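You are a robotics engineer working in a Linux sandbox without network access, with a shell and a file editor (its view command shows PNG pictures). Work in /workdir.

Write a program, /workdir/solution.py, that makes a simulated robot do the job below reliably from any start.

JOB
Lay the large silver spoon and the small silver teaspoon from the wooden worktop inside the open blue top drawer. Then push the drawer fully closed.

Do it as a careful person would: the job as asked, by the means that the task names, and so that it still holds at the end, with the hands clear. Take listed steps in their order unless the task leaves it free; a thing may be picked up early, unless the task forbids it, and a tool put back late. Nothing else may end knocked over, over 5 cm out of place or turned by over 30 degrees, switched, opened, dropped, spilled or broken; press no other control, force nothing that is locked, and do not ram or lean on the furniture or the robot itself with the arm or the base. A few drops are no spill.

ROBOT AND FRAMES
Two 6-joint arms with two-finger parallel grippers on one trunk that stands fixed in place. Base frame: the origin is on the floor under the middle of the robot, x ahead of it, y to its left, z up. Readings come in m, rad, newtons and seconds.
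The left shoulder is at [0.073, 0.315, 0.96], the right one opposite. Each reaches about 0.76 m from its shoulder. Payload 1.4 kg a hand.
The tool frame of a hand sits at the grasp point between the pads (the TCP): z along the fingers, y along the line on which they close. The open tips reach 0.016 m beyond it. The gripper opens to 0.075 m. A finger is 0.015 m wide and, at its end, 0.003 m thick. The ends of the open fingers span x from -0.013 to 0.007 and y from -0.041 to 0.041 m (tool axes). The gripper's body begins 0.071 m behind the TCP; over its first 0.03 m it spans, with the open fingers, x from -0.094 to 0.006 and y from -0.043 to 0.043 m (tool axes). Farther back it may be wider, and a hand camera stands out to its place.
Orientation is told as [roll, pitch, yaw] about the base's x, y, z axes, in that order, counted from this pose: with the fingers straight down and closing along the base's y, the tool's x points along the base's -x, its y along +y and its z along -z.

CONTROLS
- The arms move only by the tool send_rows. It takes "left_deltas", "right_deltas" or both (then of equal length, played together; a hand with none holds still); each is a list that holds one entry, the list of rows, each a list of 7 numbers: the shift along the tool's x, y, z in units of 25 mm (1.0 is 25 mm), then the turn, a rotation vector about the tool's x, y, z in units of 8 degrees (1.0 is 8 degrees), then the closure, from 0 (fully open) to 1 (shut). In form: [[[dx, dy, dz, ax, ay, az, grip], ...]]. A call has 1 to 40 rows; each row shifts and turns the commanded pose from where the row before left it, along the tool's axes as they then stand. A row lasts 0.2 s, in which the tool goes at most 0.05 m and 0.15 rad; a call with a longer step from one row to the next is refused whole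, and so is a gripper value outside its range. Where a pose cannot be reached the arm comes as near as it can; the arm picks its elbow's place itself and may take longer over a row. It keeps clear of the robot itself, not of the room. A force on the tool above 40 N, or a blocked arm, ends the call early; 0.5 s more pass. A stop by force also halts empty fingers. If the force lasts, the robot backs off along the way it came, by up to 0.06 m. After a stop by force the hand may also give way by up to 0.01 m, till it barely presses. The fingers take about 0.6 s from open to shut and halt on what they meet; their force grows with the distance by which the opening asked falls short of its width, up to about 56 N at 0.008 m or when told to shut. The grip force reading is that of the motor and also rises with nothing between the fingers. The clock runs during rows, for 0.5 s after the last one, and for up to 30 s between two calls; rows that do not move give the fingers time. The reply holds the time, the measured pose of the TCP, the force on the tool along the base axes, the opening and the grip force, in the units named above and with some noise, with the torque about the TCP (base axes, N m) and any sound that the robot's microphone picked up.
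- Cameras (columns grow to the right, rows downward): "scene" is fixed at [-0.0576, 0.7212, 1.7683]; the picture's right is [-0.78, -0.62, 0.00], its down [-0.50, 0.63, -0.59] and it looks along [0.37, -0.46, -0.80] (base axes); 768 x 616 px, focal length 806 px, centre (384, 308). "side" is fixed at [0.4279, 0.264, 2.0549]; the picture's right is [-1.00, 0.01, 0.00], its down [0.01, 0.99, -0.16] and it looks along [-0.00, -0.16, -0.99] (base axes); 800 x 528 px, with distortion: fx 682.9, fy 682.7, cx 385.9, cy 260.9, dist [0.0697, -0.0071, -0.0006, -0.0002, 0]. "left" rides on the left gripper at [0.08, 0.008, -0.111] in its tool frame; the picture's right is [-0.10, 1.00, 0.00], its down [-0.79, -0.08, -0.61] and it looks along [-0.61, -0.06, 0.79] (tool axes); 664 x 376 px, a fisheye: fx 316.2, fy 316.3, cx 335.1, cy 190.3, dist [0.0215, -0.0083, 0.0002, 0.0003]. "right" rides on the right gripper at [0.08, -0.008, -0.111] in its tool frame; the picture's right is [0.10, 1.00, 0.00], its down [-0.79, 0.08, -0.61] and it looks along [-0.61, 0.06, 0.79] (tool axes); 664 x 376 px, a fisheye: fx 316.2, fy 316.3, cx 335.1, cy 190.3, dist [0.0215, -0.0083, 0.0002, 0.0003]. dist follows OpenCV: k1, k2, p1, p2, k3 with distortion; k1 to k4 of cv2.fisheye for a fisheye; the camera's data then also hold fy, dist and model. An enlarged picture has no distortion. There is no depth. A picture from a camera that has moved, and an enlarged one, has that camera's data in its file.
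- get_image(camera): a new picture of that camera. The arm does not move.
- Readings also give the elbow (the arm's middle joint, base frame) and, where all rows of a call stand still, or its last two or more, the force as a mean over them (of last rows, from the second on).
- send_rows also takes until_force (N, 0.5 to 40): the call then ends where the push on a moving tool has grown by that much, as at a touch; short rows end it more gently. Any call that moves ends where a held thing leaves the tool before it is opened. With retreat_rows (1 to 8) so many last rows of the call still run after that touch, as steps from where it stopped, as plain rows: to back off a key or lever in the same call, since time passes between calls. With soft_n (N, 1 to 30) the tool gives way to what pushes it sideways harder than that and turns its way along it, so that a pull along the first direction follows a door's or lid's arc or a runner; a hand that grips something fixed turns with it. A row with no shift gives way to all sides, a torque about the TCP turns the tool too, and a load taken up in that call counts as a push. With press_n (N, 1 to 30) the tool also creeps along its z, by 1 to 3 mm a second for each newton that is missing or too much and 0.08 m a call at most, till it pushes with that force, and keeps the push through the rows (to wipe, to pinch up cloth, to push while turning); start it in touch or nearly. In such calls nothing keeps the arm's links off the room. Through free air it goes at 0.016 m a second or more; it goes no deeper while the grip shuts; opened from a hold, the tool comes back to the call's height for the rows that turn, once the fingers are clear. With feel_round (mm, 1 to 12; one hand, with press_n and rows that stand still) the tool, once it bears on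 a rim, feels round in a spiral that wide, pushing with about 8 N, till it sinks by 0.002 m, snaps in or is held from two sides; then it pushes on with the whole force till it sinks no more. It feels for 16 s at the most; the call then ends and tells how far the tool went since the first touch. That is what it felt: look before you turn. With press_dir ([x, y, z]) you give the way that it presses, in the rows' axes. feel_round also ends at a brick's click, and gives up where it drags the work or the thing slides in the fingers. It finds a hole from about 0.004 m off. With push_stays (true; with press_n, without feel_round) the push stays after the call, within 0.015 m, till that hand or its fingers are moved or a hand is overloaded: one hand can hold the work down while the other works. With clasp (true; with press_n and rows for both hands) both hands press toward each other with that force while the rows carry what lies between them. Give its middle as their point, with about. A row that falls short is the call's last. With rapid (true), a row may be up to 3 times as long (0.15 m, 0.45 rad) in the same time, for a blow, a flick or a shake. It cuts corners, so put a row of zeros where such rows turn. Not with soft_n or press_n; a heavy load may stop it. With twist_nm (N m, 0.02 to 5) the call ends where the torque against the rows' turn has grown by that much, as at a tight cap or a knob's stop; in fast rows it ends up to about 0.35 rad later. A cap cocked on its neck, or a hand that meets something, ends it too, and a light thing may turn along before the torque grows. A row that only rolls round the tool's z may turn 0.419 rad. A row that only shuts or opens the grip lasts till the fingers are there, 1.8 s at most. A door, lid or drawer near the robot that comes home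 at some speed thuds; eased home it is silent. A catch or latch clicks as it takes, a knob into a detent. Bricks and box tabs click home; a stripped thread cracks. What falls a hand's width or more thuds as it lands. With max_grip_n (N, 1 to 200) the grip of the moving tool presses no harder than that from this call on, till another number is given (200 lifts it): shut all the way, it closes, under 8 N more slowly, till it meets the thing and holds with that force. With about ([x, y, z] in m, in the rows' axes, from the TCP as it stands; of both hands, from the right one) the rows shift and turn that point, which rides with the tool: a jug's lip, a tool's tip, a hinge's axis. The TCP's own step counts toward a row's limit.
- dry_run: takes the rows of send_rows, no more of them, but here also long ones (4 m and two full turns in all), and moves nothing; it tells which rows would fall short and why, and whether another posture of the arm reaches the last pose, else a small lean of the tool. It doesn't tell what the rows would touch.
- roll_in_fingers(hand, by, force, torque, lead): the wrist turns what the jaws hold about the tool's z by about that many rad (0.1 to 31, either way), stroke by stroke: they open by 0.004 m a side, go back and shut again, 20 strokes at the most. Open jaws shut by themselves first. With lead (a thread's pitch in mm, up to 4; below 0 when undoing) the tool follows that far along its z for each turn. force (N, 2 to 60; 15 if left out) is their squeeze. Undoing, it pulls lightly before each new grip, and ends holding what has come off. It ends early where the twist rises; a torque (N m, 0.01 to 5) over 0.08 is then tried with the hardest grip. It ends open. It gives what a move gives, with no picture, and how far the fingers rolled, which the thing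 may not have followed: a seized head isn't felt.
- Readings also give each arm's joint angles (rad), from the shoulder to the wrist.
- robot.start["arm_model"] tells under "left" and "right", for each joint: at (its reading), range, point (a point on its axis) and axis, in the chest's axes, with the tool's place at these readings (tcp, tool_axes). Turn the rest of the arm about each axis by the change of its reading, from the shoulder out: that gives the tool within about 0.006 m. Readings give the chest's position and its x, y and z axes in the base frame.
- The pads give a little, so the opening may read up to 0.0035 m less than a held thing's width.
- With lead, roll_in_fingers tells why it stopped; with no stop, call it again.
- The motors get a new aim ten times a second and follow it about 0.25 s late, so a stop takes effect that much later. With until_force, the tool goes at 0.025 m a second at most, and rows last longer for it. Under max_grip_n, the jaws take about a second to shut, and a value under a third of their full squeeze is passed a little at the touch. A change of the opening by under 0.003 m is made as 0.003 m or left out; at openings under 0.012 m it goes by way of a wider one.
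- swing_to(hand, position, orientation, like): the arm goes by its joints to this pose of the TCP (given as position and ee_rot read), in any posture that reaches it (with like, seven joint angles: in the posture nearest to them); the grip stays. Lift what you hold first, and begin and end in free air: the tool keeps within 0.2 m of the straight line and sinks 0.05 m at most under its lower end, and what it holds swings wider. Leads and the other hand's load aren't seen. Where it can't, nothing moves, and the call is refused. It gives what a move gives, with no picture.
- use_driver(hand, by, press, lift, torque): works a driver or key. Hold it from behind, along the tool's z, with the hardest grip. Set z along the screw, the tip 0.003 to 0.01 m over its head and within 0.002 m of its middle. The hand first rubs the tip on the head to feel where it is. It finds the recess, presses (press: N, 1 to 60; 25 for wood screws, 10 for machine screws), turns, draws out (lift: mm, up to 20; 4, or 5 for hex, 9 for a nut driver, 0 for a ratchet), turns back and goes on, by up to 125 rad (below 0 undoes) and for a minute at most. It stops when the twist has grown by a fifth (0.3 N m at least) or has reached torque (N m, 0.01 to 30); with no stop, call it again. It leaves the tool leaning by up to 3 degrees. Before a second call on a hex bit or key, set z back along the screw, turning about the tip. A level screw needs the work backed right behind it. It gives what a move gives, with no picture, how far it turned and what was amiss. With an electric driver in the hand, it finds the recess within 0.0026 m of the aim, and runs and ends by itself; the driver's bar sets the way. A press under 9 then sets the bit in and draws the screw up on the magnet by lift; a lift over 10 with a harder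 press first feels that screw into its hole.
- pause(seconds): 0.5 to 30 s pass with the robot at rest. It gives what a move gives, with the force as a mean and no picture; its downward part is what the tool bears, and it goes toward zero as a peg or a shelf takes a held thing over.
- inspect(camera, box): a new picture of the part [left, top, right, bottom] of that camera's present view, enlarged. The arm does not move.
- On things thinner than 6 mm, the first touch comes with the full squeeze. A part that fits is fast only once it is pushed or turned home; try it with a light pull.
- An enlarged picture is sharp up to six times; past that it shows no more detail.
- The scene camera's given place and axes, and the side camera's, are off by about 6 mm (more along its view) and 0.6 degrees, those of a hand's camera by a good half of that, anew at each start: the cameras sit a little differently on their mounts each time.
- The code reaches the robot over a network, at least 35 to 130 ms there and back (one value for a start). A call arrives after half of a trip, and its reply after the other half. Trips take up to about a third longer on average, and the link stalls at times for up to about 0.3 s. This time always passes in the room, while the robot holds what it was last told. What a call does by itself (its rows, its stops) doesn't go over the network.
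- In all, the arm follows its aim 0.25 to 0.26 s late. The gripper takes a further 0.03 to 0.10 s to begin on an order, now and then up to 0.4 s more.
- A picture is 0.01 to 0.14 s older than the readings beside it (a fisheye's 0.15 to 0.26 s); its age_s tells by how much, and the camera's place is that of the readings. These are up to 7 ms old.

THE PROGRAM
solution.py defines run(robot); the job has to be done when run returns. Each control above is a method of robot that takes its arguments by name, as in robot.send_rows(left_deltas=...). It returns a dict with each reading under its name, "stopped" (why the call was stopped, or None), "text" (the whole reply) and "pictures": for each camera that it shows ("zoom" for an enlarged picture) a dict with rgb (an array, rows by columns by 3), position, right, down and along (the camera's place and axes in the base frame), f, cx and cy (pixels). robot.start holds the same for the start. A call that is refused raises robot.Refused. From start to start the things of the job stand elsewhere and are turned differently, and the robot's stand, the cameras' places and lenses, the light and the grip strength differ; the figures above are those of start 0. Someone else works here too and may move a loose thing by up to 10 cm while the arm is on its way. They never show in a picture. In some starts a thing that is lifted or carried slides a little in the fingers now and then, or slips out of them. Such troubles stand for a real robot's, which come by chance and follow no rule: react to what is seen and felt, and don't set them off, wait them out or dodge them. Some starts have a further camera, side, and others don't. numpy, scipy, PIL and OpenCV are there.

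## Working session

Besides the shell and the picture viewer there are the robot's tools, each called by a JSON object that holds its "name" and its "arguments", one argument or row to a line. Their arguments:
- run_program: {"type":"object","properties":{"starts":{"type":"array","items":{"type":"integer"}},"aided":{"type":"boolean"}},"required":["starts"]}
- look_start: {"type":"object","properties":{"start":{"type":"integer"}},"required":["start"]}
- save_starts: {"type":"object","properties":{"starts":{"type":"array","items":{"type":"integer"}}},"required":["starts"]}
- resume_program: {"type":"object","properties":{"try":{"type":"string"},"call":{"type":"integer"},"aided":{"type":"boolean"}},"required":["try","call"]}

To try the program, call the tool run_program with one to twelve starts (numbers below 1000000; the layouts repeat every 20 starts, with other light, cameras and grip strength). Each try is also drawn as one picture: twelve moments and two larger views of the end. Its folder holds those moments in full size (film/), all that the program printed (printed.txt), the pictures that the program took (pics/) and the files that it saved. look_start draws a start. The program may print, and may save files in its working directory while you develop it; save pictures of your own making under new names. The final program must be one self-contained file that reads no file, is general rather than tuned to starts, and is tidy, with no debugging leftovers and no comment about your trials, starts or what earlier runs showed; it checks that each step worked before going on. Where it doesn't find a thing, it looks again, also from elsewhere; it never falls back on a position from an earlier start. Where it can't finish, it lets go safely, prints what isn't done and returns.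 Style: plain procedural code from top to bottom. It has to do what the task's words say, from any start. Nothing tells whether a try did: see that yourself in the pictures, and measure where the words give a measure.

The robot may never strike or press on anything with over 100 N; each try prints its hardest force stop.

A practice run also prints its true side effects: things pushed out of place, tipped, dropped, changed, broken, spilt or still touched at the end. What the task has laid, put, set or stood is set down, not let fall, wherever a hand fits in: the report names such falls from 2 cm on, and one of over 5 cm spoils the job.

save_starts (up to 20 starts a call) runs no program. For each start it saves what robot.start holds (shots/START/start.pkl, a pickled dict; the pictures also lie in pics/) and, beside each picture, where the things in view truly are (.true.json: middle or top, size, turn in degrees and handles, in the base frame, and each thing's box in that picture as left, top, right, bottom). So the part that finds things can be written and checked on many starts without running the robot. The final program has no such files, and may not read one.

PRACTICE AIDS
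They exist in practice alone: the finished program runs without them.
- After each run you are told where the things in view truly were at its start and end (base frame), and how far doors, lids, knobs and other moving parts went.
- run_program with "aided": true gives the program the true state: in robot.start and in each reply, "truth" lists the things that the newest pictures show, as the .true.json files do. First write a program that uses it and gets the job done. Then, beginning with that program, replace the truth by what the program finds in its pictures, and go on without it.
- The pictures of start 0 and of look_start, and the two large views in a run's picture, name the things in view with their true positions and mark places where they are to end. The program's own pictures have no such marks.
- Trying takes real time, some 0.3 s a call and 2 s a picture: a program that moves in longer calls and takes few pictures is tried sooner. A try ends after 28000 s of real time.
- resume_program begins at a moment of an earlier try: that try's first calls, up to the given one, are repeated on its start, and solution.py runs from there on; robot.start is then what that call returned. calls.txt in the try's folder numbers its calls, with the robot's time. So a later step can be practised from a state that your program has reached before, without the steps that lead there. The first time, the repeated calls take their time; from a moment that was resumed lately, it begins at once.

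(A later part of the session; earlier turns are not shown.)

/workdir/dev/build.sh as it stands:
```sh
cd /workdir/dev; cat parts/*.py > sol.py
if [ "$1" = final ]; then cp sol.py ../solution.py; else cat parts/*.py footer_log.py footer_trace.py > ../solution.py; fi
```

{"name": "run_program", "arguments": {
  "starts": [450,444,460,463,469,476],
  "aided": true
}}

```text
start 450: the program ran to its end; ended at 452 s after 222 calls; force stops 0; side effects: none; picture: runs/033_start450/film.png
truly, at the start (base frame, m): spoon middle [0.669, 0.328, 0.919], turned -52.0 degrees; top shake counter drawer inside top [0.64, 0.168, 0.76], turned -45.0 degrees; teaspoon middle [0.53, 0.326, 0.917], turned -68.0 degrees; top shake counter drawer middle [0.593, 0.121, 0.778], slid to 0.32 (shut 0.0, open 0.475); gym towel middle [0.543, -0.324, 1.132], its own corners [[0.639, -0.222, 1.019], [0.444, -0.405, 1.032], [0.455, -0.423, 1.026], [0.645, -0.238, 1.037]], 12% lying open; whey tablet middle [0.74, 0.384, 0.922], turned -175.0 degrees; whey tablet middle [0.73, 0.423, 0.922], turned 135.0 degrees; whey tablet dish middle [0.746, 0.407, 0.917], turned 135.0 degrees; whey tablet middle [0.768, 0.413, 0.922], turned -125.0 degrees; shaker cup middle [0.622, 0.622, 0.985], turned 135.0 degrees; shaker cup middle [0.707, 0.566, 0.985], turned 135.0 degrees; shaker lid middle [0.622, 0.622, 1.077], turned 135.0 degrees; shaker lid middle [0.707, 0.566, 1.077], turned 135.0 degrees
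truly, at the end (base frame, m): spoon middle [0.752, 0.342, 0.768], turned -71.0 degrees; teaspoon middle [0.772, 0.363, 0.767], turned 77.0 degrees; top shake counter drawer middle [0.819, 0.347, 0.778], slid to -0.0 (shut 0.0, open 0.475); gym towel middle [0.543, -0.324, 1.132], its own corners [[0.639, -0.222, 1.019], [0.444, -0.405, 1.032], [0.455, -0.423, 1.026], [0.645, -0.238, 1.037]], 12% lying open
truly, parts that move: top shake counter drawer slides from 0 (shut) to 475 (open) mm: 320 at the start, 0 to 320.1 on the way, -0 at the end; shake mixer power switch slides from 0 (shut) to 16 (open) mm: 0 at the start, 0 to 0 on the way, 0 at the end; second shake counter drawer slides from 0 (shut) to 475 (open) mm: 0 at the start, 0 to 0 on the way, 0 at the end; third shake counter drawer slides from 0 (shut) to 475 (open) mm: 0 at the start, 0 to 0 on the way, 0 at the end; shake mixer cup holder turns from 0 (shut) to 360 (open) degrees: -0 at the start, -0 to -0 on the way, -0 at the end
The teaspoon lies in the drawer.
The spoon lies in the drawer.
The drawer is shut.
grip+ set_- grip+ set_+ rake grip+ set_- rake grip+ set_+ push+ calls 222 t 451.5

start 444: the program ran to its end; ended at 384 s after 198 calls; force stops 0; side effects: teaspoon was dropped, not set down; snack spoon was dropped, not set down; picture: runs/033_start444/film.png
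truly, at the start (base frame, m): spoon middle [0.576, 0.387, 0.919], turned -63.0 degrees; top shake counter drawer inside top [0.64, 0.168, 0.76], turned -45.0 degrees; teaspoon middle [0.553, 0.277, 0.917], turned 135.0 degrees; top shake counter drawer middle [0.593, 0.121, 0.778], slid to 0.32 (shut 0.0, open 0.475); gym towel middle [0.543, -0.324, 1.132], its own corners [[0.639, -0.222, 1.019], [0.444, -0.405, 1.032], [0.455, -0.423, 1.026], [0.645, -0.238, 1.037]], 12% lying open; shaker cup middle [0.622, 0.622, 0.985], turned 135.0 degrees
truly, at the end (base frame, m): spoon middle [0.797, 0.275, 0.768], turned -47.0 degrees; teaspoon middle [0.77, 0.377, 0.767], turned 160.0 degrees; top shake counter drawer middle [0.819, 0.347, 0.778], slid to 0.0 (shut 0.0, open 0.475); gym towel middle [0.543, -0.324, 1.132], its own corners [[0.639, -0.222, 1.019], [0.444, -0.405, 1.032], [0.455, -0.423, 1.026], [0.645, -0.238, 1.037]], 12% lying open
truly, parts that move: top shake counter drawer slides from 0 (shut) to 475 (open) mm: 320 at the start, 0 to 320 on the way, 0 at the end; shake mixer power switch slides from 0 (shut) to 16 (open) mm: 0 at the start, 0 to 0 on the way, 0 at the end; second shake counter drawer slides from 0 (shut) to 475 (open) mm: 0 at the start, 0 to 0 on the way, 0 at the end; third shake counter drawer slides from 0 (shut) to 475 (open) mm: 0 at the start, 0 to 0 on the way, 0 at the end
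The teaspoon lies in the drawer.
The spoon lies in the drawer.
The drawer is shut.
grip+ set_- rake grip+ set_+ grip+ set_- grip+ set_+ push+ calls 198 t 384.3

start 460: the program ran to its end; ended at 723 s after 319 calls; force stops 0; side effects: snack spoon was dropped, not set down; teaspoon was dropped, not set down; picture: runs/033_start460/film.png
truly, at the start (base frame, m): spoon middle [0.582, 0.353, 0.919], turned 121.0 degrees; top shake counter drawer inside top [0.64, 0.168, 0.76], turned -45.0 degrees; teaspoon middle [0.553, 0.277, 0.917], turned 135.0 degrees; top shake counter drawer middle [0.593, 0.121, 0.778], slid to 0.32 (shut 0.0, open 0.475); gym towel middle [0.543, -0.324, 1.132], its own corners [[0.639, -0.222, 1.019], [0.444, -0.405, 1.032], [0.455, -0.423, 1.026], [0.645, -0.238, 1.037]], 12% lying open; shaker cup middle [0.622, 0.622, 0.985], turned 135.0 degrees
truly, at the end (base frame, m): spoon middle [0.823, 0.403, 0.769], turned -172.0 degrees; teaspoon middle [0.685, 0.389, 0.767], turned 166.0 degrees; top shake counter drawer middle [0.819, 0.347, 0.778], slid to 0.0 (shut 0.0, open 0.475); gym towel middle [0.543, -0.324, 1.132], its own corners [[0.639, -0.222, 1.019], [0.444, -0.405, 1.032], [0.455, -0.423, 1.026], [0.645, -0.238, 1.037]], 12% lying open
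truly, parts that move: top shake counter drawer slides from 0 (shut) to 475 (open) mm: 320 at the start, 0 to 320 on the way, 0 at the end; shake mixer power switch slides from 0 (shut) to 16 (open) mm: 0 at the start, 0 to 0 on the way, 0 at the end; second shake counter drawer slides from 0 (shut) to 475 (open) mm: 0 at the start, 0 to 0 on the way, 0 at the end; third shake counter drawer slides from 0 (shut) to 475 (open) mm: 0 at the start, 0 to 0 on the way, 0 at the end
The teaspoon lies in the drawer.
Not sure: the spoon left the fingers at the drawer and was not seen again.
The drawer is shut.
grip- grip+ set_- grip+ set_+ grip+ set_- rake rake rake push+ calls 319 t 723.0

start 463: the program ran to its end; ended at 426 s after 218 calls; force stops 0; side effects: snack spoon was dropped, not set down; teaspoon was dropped, not set down; picture: runs/033_start463/film.png
truly, at the start (base frame, m): spoon middle [0.634, 0.229, 0.919], turned 146.0 degrees; top shake counter drawer inside top [0.64, 0.027, 0.76], turned -45.0 degrees; teaspoon middle [0.648, 0.104, 0.917], turned -47.0 degrees; top shake counter drawer middle [0.593, -0.02, 0.778], slid to 0.32 (shut 0.0, open 0.475); gym towel middle [0.543, -0.465, 1.132], its own corners [[0.639, -0.363, 1.019], [0.444, -0.546, 1.032], [0.455, -0.564, 1.026], [0.645, -0.38, 1.037]], 12% lying open; shaker cup middle [0.622, 0.481, 0.985], turned 135.0 degrees; whey tablet middle [0.73, 0.281, 0.922], turned 135.0 degrees; shaker lid middle [0.622, 0.481, 1.077], turned 135.0 degrees; whey tablet middle [0.74, 0.243, 0.922], turned -175.0 degrees; whey tablet dish middle [0.746, 0.265, 0.917], turned 135.0 degrees; shaker cup middle [0.707, 0.424, 0.985], turned 135.0 degrees
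truly, at the end (base frame, m): spoon middle [0.699, 0.226, 0.769], turned 136.0 degrees; teaspoon middle [0.762, 0.215, 0.767], turned -27.0 degrees; top shake counter drawer middle [0.819, 0.206, 0.778], slid to -0.0 (shut 0.0, open 0.475); gym towel middle [0.543, -0.465, 1.132], its own corners [[0.639, -0.363, 1.019], [0.444, -0.546, 1.032], [0.455, -0.564, 1.026], [0.645, -0.38, 1.037]], 12% lying open
truly, parts that move: top shake counter drawer slides from 0 (shut) to 475 (open) mm: 320 at the start, 0 to 320.1 on the way, -0 at the end; shake mixer power switch slides from 0 (shut) to 16 (open) mm: 0 at the start, 0 to 0 on the way, 0 at the end; second shake counter drawer slides from 0 (shut) to 475 (open) mm: 0 at the start, 0 to 0 on the way, 0 at the end; shake mixer cup holder turns from 0 (shut) to 360 (open) degrees: -0 at the start, -0 to -0 on the way, -0 at the end; third shake counter drawer slides from 0 (shut) to 475 (open) mm: 0 at the start, 0 to 0 on the way, 0 at the end
The teaspoon lies in the drawer.
The spoon lies in the drawer.
The drawer is shut.
grip+ set_- grip+ set_+ grip+ set_- grip- rake grip+ set_+ push+ calls 218 t 425.5

start 469: the program ran to its end; ended at 600 s after 308 calls; force stops 0; side effects: teaspoon was dropped, not set down; snack spoon was dropped, not set down; picture: runs/033_start469/film.png
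truly, at the start (base frame, m): spoon middle [0.677, 0.118, 0.919], turned -33.0 degrees; top shake counter drawer inside top [0.71, 0.027, 0.76], turned -45.0 degrees; teaspoon middle [0.735, 0.165, 0.917], turned 138.0 degrees; top shake counter drawer middle [0.663, -0.02, 0.778], slid to 0.32 (shut 0.0, open 0.475); gym towel middle [0.614, -0.465, 1.132], its own corners [[0.709, -0.363, 1.019], [0.515, -0.546, 1.032], [0.526, -0.564, 1.026], [0.716, -0.38, 1.037]], 12% lying open; shaker cup middle [0.693, 0.481, 0.985], turned 135.0 degrees
truly, at the end (base frame, m): spoon middle [0.809, 0.197, 0.768], turned -65.0 degrees; teaspoon middle [0.836, 0.287, 0.767], turned 118.0 degrees; top shake counter drawer middle [0.89, 0.206, 0.778], slid to -0.0 (shut 0.0, open 0.475); gym towel middle [0.614, -0.465, 1.132], its own corners [[0.709, -0.363, 1.019], [0.515, -0.546, 1.032], [0.526, -0.564, 1.026], [0.716, -0.38, 1.037]], 12% lying open
truly, parts that move: top shake counter drawer slides from 0 (shut) to 475 (open) mm: 320 at the start, 0 to 320.6 on the way, -0 at the end; shake mixer power switch slides from 0 (shut) to 16 (open) mm: 0 at the start, 0 to 0 on the way, 0 at the end; second shake counter drawer slides from 0 (shut) to 475 (open) mm: 0 at the start, 0 to 0 on the way, 0 at the end; third shake counter drawer slides from 0 (shut) to 475 (open) mm: 0 at the start, 0 to 0 on the way, 0 at the end; shake mixer cup holder turns from 0 (shut) to 360 (open) degrees: -0 at the start, -0 to -0 on the way, -0 at the end
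The spoon lies in the drawer.
The teaspoon lies in the drawer.
The drawer is shut.
grip+ set_- rake rake grip+ set_+ rake grip+ set_- rake grip+ set_- grip+ set_+ push+ calls 308 t 600.5

start 476: the program ran to its end; ended at 369 s after 183 calls; force stops 0; side effects: snack spoon was dropped, not set down; teaspoon was dropped, not set down; picture: runs/033_start476/film.png
truly, at the start (base frame, m): spoon middle [0.632, 0.187, 0.919], turned 121.0 degrees; top shake counter drawer inside top [0.64, 0.027, 0.76], turned -45.0 degrees; teaspoon middle [0.476, 0.262, 0.917], turned 60.0 degrees; top shake counter drawer middle [0.593, -0.02, 0.778], slid to 0.32 (shut 0.0, open 0.475); gym towel middle [0.543, -0.465, 1.132], its own corners [[0.639, -0.363, 1.019], [0.444, -0.546, 1.032], [0.455, -0.564, 1.026], [0.645, -0.38, 1.037]], 12% lying open; shaker cup middle [0.622, 0.481, 0.985], turned 135.0 degrees; whey tablet middle [0.73, 0.281, 0.922], turned 135.0 degrees; shaker lid middle [0.622, 0.481, 1.077], turned 135.0 degrees; whey tablet middle [0.74, 0.243, 0.922], turned -175.0 degrees; whey tablet dish middle [0.746, 0.265, 0.917], turned 135.0 degrees
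truly, at the end (base frame, m): spoon middle [0.688, 0.211, 0.769], turned 105.0 degrees; teaspoon middle [0.716, 0.171, 0.767], turned -55.0 degrees; top shake counter drawer middle [0.819, 0.206, 0.778], slid to -0.0 (shut 0.0, open 0.475); gym towel middle [0.543, -0.465, 1.132], its own corners [[0.639, -0.363, 1.019], [0.444, -0.546, 1.032], [0.455, -0.564, 1.026], [0.645, -0.38, 1.037]], 12% lying open
truly, parts that move: top shake counter drawer slides from 0 (shut) to 475 (open) mm: 320 at the start, 0 to 320.2 on the way, -0 at the end; shake mixer power switch slides from 0 (shut) to 16 (open) mm: 0 at the start, 0 to 0 on the way, 0 at the end; second shake counter drawer slides from 0 (shut) to 475 (open) mm: 0 at the start, 0 to 0 on the way, 0 at the end; third shake counter drawer slides from 0 (shut) to 475 (open) mm: 0 at the start, 0 to 0 on the way, 0 at the end
The teaspoon lies in the drawer.
The spoon lies in the drawer.
The drawer is shut.
grip+ set_- grip+ set_+ rake grip+ set_- grip+ set_+ push+ calls 183 t 368.5
```

```bash
cd /workdir && grep -B3 -A1 '^DROP' runs/033_start450/trace.txt | cut -c1-210; echo; grep -E '^(DROP|EVENT|PLAN)' runs/033_start460/trace.txt | tail -12 | cut -c1-150 | uniq
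```

```text
  #29 plan_carry<set_down<g<lay_spoon t69 p[0.5458, 0.2678, 0.9684] lag[-1  1 -8] F[5.8, 1.3, 2.0] o0.0073 g59 
  #30 set_opening<plan_carry<set_down<g t70 p[0.5458, 0.2673, 0.9683] lag[-1  0 -8] F[3.6, 0.8, 0.1] o0.0254 g0 
  #31 set_opening<plan_carry<set_down<g t72 p[0.5458, 0.2676, 0.9682] lag[-1  1 -8] F[3.5, 0.9, -0.5] o0.0000 g41 
DROP teaspoon [-0.1091 -0.0131  0.9763]
  #32 set_down<g<lay_spoon<work_on_spoon t74 p[0.509, 0.1583, 0.9704] lag[-1 -1 -5] F[7.9, -0.6, 2.0] o0.0000 g42 
--
  #126 plan_carry<set_down<g<lay_spoon t250 p[0.5399, 0.2152, 0.9729] lag[-1  4 -5] F[7.0, 0.4, 1.9] o0.0096 g58 
  #127 set_opening<plan_carry<set_down<g t252 p[0.5396, 0.2148, 0.9726] lag[-1  3 -5] F[5.1, 0.6, -0.5] o0.0248 g0 heard: thud
  #128 set_opening<plan_carry<set_down<g t254 p[0.5396, 0.2148, 0.9725] lag[-1  3 -5] F[0.6, 0.7, -1.3] o0.0000 g44 
DROP spoon [-0.0667 -0.0763  0.9779]
  #129 set_down<g<lay_spoon<work_on_spoon t256 p[0.4878, 0.1302, 0.9743] lag[ 2  2 -1] F[7.8, -0.9, 0.5] o0.0000 g45 

EVENT rake_spoon None o0.0000 spo k[-14 -28 769] y186 t177 tea k[ -94 -107  767] y183 t13
PLAN spoon cost 30.8 rep 0 rake a0.33 l22 pull [-0.06 -0.08]
PLAN spoon cost 36.9 rep 1 rake a0.33 l20 pull [-0.08 -0.1 ]
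EVENT rake_spoon None o0.0000 spo k[-24 -31 769] y212 t177 tea k[-107 -128  767] y201 t13
PLAN spoon cost 52.6 rep 2 rake a0.33 l28 pull [-0.08 -0.1 ]
PLAN spoon cost 49.7 rep 2 rake a0.33 l20 pull [-0.08 -0.1 ]
EVENT rake_spoon None o0.0000 spo k[-33 -41 769] y233 t177 tea k[-114 -144  767] y207 t13
PLAN spoon cost 40.9 rep 0 rake a-0.38 l20 pull [-0.06 -0.08]
EVENT push_home True o0.0000 spo k[-29 284 769] y233 t177 tea k[-118  177  767] y211 t18
```

```bash
cd /workdir && for r in 033_start450 033_start444 033_start476 032_start458; do echo == $r; grep -E '^(EVENT (grip|set|rake))' runs/$r/trace.txt | sed -E 's/EVENT //; s/_spoon//' | cut -c1-110; done
```

```text
== 033_start450
grip True o0.0073 spo k[-98 114 919] y351 t0 tea k[-200   15  917] y338 t1
set_down False o0.0000 spo k[-98 114 919] y351 t0 tea k[-70 -72 767] y191 t13
grip True o0.0023 spo k[-98 114 919] y351 t0 tea k[-71 -68 770] y198 t90
set_down True o0.0023 spo k[-98 114 919] y351 t0 tea k[-30 -84 770] y168 t89
rake None o0.0000 spo k[-163   87  919] y341 t17 tea k[-33 -81 767] y159 t13
grip True o0.0096 spo k[-161   93  919] y351 t18 tea k[-33 -81 767] y159 t13
set_down False o0.0000 spo k[-73 -63 770] y1 t17 tea k[-36 -85 767] y156 t13
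rake None o0.0000 spo k[-92 -89 769] y346 t19 tea k[ -56 -116  767] y133 t13
grip True o0.0020 spo k[-90 -79 775] y345 t87 tea k[ -61 -121  767] y125 t13
set_down True o0.0020 spo k[ -59 -139  775] y347 t87 tea k[ -61 -121  767] y125 t13
== 033_start444
grip True o0.0069 spo k[-191   95  919] y341 t0 tea k[-130    4  917] y180 t4
set_down False o0.0000 spo k[-191   95  919] y341 t0 tea k[-106  -53  767] y177 t18
rake None o0.0000 spo k[-191   95  919] y341 t0 tea k[-102 -113  770] y177 t19
grip True o0.0016 spo k[-191   95  919] y341 t0 tea k[-104 -114  772] y190 t91
set_down True o0.0016 spo k[-191   95  919] y341 t0 tea k[-51 -99 772] y189 t87
grip True o0.0101 spo k[-188  101  920] y353 t5 tea k[ -50 -101  767] y204 t5
set_down False o0.0000 spo k[   5 -139  768] y5 t0 tea k[ -50 -101  767] y204 t5
grip True o0.0094 spo k[   6 -130  769] y2 t15 tea k[ -50 -101  767] y204 t5
set_down True o0.0092 spo k[  41 -156  769] y357 t18 tea k[ -50 -101  767] y204 t5
== 033_start476
grip True o0.0078 spo k[-120   92  919] y166 t0 tea k[-277   35  917] y105 t1
set_down False o0.0000 spo k[-120   92  919] y166 t0 tea k[ -78 -129  767] y2 t13
grip True o0.0062 spo k[-120   92  919] y166 t0 tea k[ -75 -126  767] y1 t6
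set_down True o0.0062 spo k[-120   92  919] y166 t0 tea k[ -73 -127  767] y341 t7
rake None o0.0000 spo k[-233   73  924] y139 t15 tea k[ -73 -127  767] y341 t0
grip True o0.0089 spo k[-234   78  919] y153 t15 tea k[ -73 -127  767] y341 t0
set_down False o0.0000 spo k[-116 -114  768] y139 t14 tea k[ -71 -120  767] y341 t13
grip True o0.0022 spo k[-108 -108  777] y145 t88 tea k[ -66 -127  771] y334 t86
set_down True o0.0022 spo k[ -93 -171  776] y168 t86 tea k[ -47 -172  770] y357 t87
== 032_start458
grip True o0.0101 spo k[-195   83  919] y18 t0 tea k[-140    2  917] y180 t0
set_down False o0.0000 spo k[-104  -66  768] y350 t14 tea k[-140    2  917] y180 t0
grip True o0.0086 spo k[-102  -63  769] y357 t17 tea k[-140    2  917] y180 t0
set_down True o0.0018 spo k[-41 -96 775] y350 t87 tea k[-140    2  917] y180 t0
grip True o0.0068 spo k[ -43 -110  768] y342 t0 tea k[-140    6  917] y181 t3
set_down False o0.0000 spo k[ -43 -110  768] y342 t0 tea k[-139 -164  767] y179 t13
grip True o0.0014 spo k[ -43 -110  768] y342 t0 tea k[-136 -159  770] y170 t87
set_down True o0.0014 spo k[ -43 -110  768] y342 t0 tea k[-100 -158  771] y171 t87
```

```bash
cd /workdir/dev && sh build.sh && grep -c '_dropped' ../solution.py
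```

```text
0
```

{"name": "run_program", "arguments": {
  "starts": [437,433,251,230,206],
  "aided": true
}}

```text
start 437: the program ran to its end; ended at 233 s after 116 calls; force stops 0; side effects: none; picture: runs/034_start437/film.png
truly, at the start (base frame, m): spoon middle [0.764, 0.124, 0.919], turned -36.0 degrees; top shake counter drawer inside top [0.71, 0.027, 0.76], turned -45.0 degrees; teaspoon middle [0.636, 0.189, 0.917], turned -126.0 degrees; top shake counter drawer middle [0.663, -0.02, 0.778], slid to 0.32 (shut 0.0, open 0.475); gym towel middle [0.614, -0.465, 1.132], its own corners [[0.709, -0.363, 1.019], [0.515, -0.546, 1.032], [0.526, -0.564, 1.026], [0.716, -0.38, 1.037]], 12% lying open; shaker cup middle [0.693, 0.481, 0.985], turned 135.0 degrees
truly, at the end (base frame, m): spoon middle [0.894, 0.211, 0.768], turned -25.0 degrees; teaspoon middle [0.767, 0.204, 0.767], turned 148.0 degrees; top shake counter drawer middle [0.89, 0.206, 0.778], slid to -0.0 (shut 0.0, open 0.475); gym towel middle [0.614, -0.465, 1.132], its own corners [[0.709, -0.363, 1.019], [0.515, -0.546, 1.032], [0.526, -0.564, 1.026], [0.716, -0.38, 1.037]], 12% lying open
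truly, parts that move: top shake counter drawer slides from 0 (shut) to 475 (open) mm: 320 at the start, 0 to 320 on the way, -0 at the end; shake mixer power switch slides from 0 (shut) to 16 (open) mm: 0 at the start, 0 to 0 on the way, 0 at the end; second shake counter drawer slides from 0 (shut) to 475 (open) mm: 0 at the start, 0 to 0 on the way, 0 at the end; third shake counter drawer slides from 0 (shut) to 475 (open) mm: 0 at the start, 0 to 0 on the way, 0 at the end
The teaspoon lies in the drawer.
The spoon lies in the drawer.
The drawer is shut.
rake grip+ set_+ rake grip+ set_+ push+ calls 116 t 233.2

start 433: the program ran to its end; ended at 234 s after 131 calls; force stops 0; side effects: none; picture: runs/034_start433/film.png
truly, at the start (base frame, m): spoon middle [0.636, 0.313, 0.919], turned -50.0 degrees; top shake counter drawer inside top [0.64, 0.168, 0.76], turned -45.0 degrees; teaspoon middle [0.667, 0.368, 0.917], turned 138.0 degrees; top shake counter drawer middle [0.593, 0.121, 0.778], slid to 0.32 (shut 0.0, open 0.475); gym towel middle [0.543, -0.324, 1.132], its own corners [[0.639, -0.222, 1.019], [0.444, -0.405, 1.032], [0.455, -0.423, 1.026], [0.645, -0.238, 1.037]], 12% lying open; whey tablet middle [0.74, 0.384, 0.922], turned -175.0 degrees; whey tablet middle [0.73, 0.423, 0.922], turned 135.0 degrees; whey tablet dish middle [0.746, 0.407, 0.917], turned 135.0 degrees; whey tablet middle [0.768, 0.413, 0.922], turned -125.0 degrees; shaker cup middle [0.622, 0.622, 0.985], turned 135.0 degrees; shaker cup middle [0.707, 0.566, 0.985], turned 135.0 degrees; shaker lid middle [0.622, 0.622, 1.077], turned 135.0 degrees; shaker lid middle [0.707, 0.566, 1.077], turned 135.0 degrees
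truly, at the end (base frame, m): spoon middle [0.814, 0.34, 0.768], turned -60.0 degrees; teaspoon middle [0.722, 0.353, 0.767], turned 136.0 degrees; top shake counter drawer middle [0.819, 0.347, 0.778], slid to -0.0 (shut 0.0, open 0.475); gym towel middle [0.543, -0.324, 1.132], its own corners [[0.639, -0.222, 1.019], [0.444, -0.405, 1.032], [0.455, -0.423, 1.026], [0.645, -0.238, 1.037]], 12% lying open
truly, parts that move: top shake counter drawer slides from 0 (shut) to 475 (open) mm: 320 at the start, 0 to 320.1 on the way, -0 at the end; shake mixer power switch slides from 0 (shut) to 16 (open) mm: 0 at the start, 0 to 0 on the way, 0 at the end; second shake counter drawer slides from 0 (shut) to 475 (open) mm: 0 at the start, 0 to 0 on the way, 0 at the end; third shake counter drawer slides from 0 (shut) to 475 (open) mm: 0 at the start, 0 to 0 on the way, 0 at the end; shake mixer cup holder turns from 0 (shut) to 360 (open) degrees: -0 at the start, -0 to -0 on the way, -0 at the end
The spoon lies in the drawer.
The teaspoon lies in the drawer.
The drawer is shut.
grip- grip+ set_+ rake grip+ set_+ push+ calls 131 t 233.7

start 251: the program ran to its end; ended at 194 s after 96 calls; force stops 0; side effects: none; picture: runs/034_start251/film.png
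truly, at the start (base frame, m): spoon middle [0.665, 0.199, 0.919], turned -42.0 degrees; top shake counter drawer inside top [0.71, -0.044, 0.76], turned -45.0 degrees; teaspoon middle [0.623, 0.065, 0.917], turned 135.0 degrees; top shake counter drawer middle [0.663, -0.091, 0.778], slid to 0.32 (shut 0.0, open 0.475); gym towel middle [0.614, -0.536, 1.132], its own corners [[0.709, -0.434, 1.019], [0.515, -0.617, 1.032], [0.526, -0.635, 1.026], [0.716, -0.45, 1.037]], 12% lying open; shaker cup middle [0.693, 0.41, 0.985], turned 135.0 degrees
truly, at the end (base frame, m): spoon middle [0.847, 0.1, 0.768], turned -56.0 degrees; teaspoon middle [0.765, 0.165, 0.767], turned 84.0 degrees; top shake counter drawer middle [0.89, 0.135, 0.778], slid to -0.0 (shut 0.0, open 0.475); gym towel middle [0.614, -0.536, 1.132], its own corners [[0.709, -0.434, 1.019], [0.515, -0.617, 1.032], [0.526, -0.635, 1.026], [0.716, -0.45, 1.037]], 12% lying open
truly, parts that move: top shake counter drawer slides from 0 (shut) to 475 (open) mm: 320 at the start, 0 to 320.1 on the way, -0 at the end; shake mixer power switch slides from 0 (shut) to 16 (open) mm: 0 at the start, 0 to 0 on the way, 0 at the end; shake mixer cup holder turns from 0 (shut) to 360 (open) degrees: -0 at the start, -0 to -0 on the way, -0 at the end; second shake counter drawer slides from 0 (shut) to 475 (open) mm: 0 at the start, 0 to 0 on the way, 0 at the end; third shake counter drawer slides from 0 (shut) to 475 (open) mm: 0 at the start, 0 to 0 on the way, 0 at the end
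The spoon lies in the drawer.
The teaspoon lies in the drawer.
The drawer is shut.
grip+ set_+ rake grip+ set_+ push+ calls 96 t 193.7

start 230: the program ran to its end; ended at 281 s after 149 calls; force stops 0; side effects: none; picture: runs/034_start230/film.png
truly, at the start (base frame, m): spoon middle [0.669, 0.328, 0.919], turned -52.0 degrees; top shake counter drawer inside top [0.64, 0.168, 0.76], turned -45.0 degrees; teaspoon middle [0.53, 0.326, 0.917], turned -68.0 degrees; top shake counter drawer middle [0.593, 0.121, 0.778], slid to 0.32 (shut 0.0, open 0.475); gym towel middle [0.543, -0.324, 1.132], its own corners [[0.639, -0.222, 1.019], [0.444, -0.405, 1.032], [0.455, -0.423, 1.026], [0.645, -0.238, 1.037]], 12% lying open; whey tablet middle [0.74, 0.384, 0.922], turned -175.0 degrees; whey tablet middle [0.73, 0.423, 0.922], turned 135.0 degrees; whey tablet dish middle [0.746, 0.407, 0.917], turned 135.0 degrees; whey tablet middle [0.768, 0.413, 0.922], turned -125.0 degrees; shaker cup middle [0.622, 0.622, 0.985], turned 135.0 degrees; shaker cup middle [0.707, 0.566, 0.985], turned 135.0 degrees; shaker lid middle [0.707, 0.566, 1.077], turned 135.0 degrees
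truly, at the end (base frame, m): spoon middle [0.756, 0.3, 0.769], turned 162.0 degrees; teaspoon middle [0.803, 0.347, 0.767], turned -44.0 degrees; top shake counter drawer middle [0.819, 0.347, 0.778], slid to 0.0 (shut 0.0, open 0.475); gym towel middle [0.543, -0.324, 1.132], its own corners [[0.639, -0.222, 1.019], [0.444, -0.405, 1.032], [0.455, -0.423, 1.026], [0.645, -0.238, 1.037]], 12% lying open
truly, parts that move: top shake counter drawer slides from 0 (shut) to 475 (open) mm: 320 at the start, 0 to 320.1 on the way, 0 at the end; shake mixer power switch slides from 0 (shut) to 16 (open) mm: 0 at the start, 0 to 0 on the way, 0 at the end; shake mixer cup holder turns from 0 (shut) to 360 (open) degrees: -0 at the start, -0 to -0 on the way, -0 at the end; third shake counter drawer slides from 0 (shut) to 475 (open) mm: 0 at the start, 0 to 0 on the way, 0 at the end
The teaspoon lies in the drawer.
The spoon lies in the drawer.
The drawer is shut.
grip+ set_+ rake rake rake grip+ set_+ push+ calls 149 t 280.6

start 206: the program ran to its end; ended at 178 s after 89 calls; force stops 0; side effects: none; picture: runs/034_start206/film.png
truly, at the start (base frame, m): spoon middle [0.553, 0.279, 0.919], turned 150.0 degrees; top shake counter drawer inside top [0.604, 0.062, 0.76], turned -45.0 degrees; teaspoon middle [0.538, 0.166, 0.917], turned -31.0 degrees; top shake counter drawer middle [0.557, 0.015, 0.778], slid to 0.32 (shut 0.0, open 0.475); gym towel middle [0.508, -0.43, 1.132], its own corners [[0.603, -0.328, 1.019], [0.409, -0.511, 1.032], [0.42, -0.529, 1.026], [0.61, -0.344, 1.037]], 12% lying open; shaker cup middle [0.587, 0.516, 0.985], turned 135.0 degrees; shaker lid middle [0.587, 0.516, 1.077], turned 135.0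 degrees; shaker cup middle [0.672, 0.46, 0.985], turned 135.0 degrees; shaker lid middle [0.672, 0.46, 1.077], turned 135.0 degrees
truly, at the end (base frame, m): spoon middle [0.713, 0.249, 0.769], turned 117.0 degrees; teaspoon middle [0.757, 0.267, 0.767], turned -45.0 degrees; top shake counter drawer middle [0.784, 0.241, 0.778], slid to -0.0 (shut 0.0, open 0.475); gym towel middle [0.508, -0.43, 1.132], its own corners [[0.603, -0.328, 1.019], [0.409, -0.511, 1.032], [0.42, -0.529, 1.026], [0.61, -0.344, 1.037]], 12% lying open
truly, parts that move: top shake counter drawer slides from 0 (shut) to 475 (open) mm: 320 at the start, 0 to 320 on the way, -0 at the end; shake mixer power switch slides from 0 (shut) to 16 (open) mm: 0 at the start, 0 to 0 on the way, 0 at the end; second shake counter drawer slides from 0 (shut) to 475 (open) mm: 0 at the start, 0 to 0 on the way, 0 at the end; third shake counter drawer slides from 0 (shut) to 475 (open) mm: 0 at the start, 0 to 0 on the way, 0 at the end
The teaspoon lies in the drawer.
The spoon lies in the drawer.
The drawer is shut.
grip+ set_+ grip- grip+ set_+ push+ calls 89 t 178.1
```

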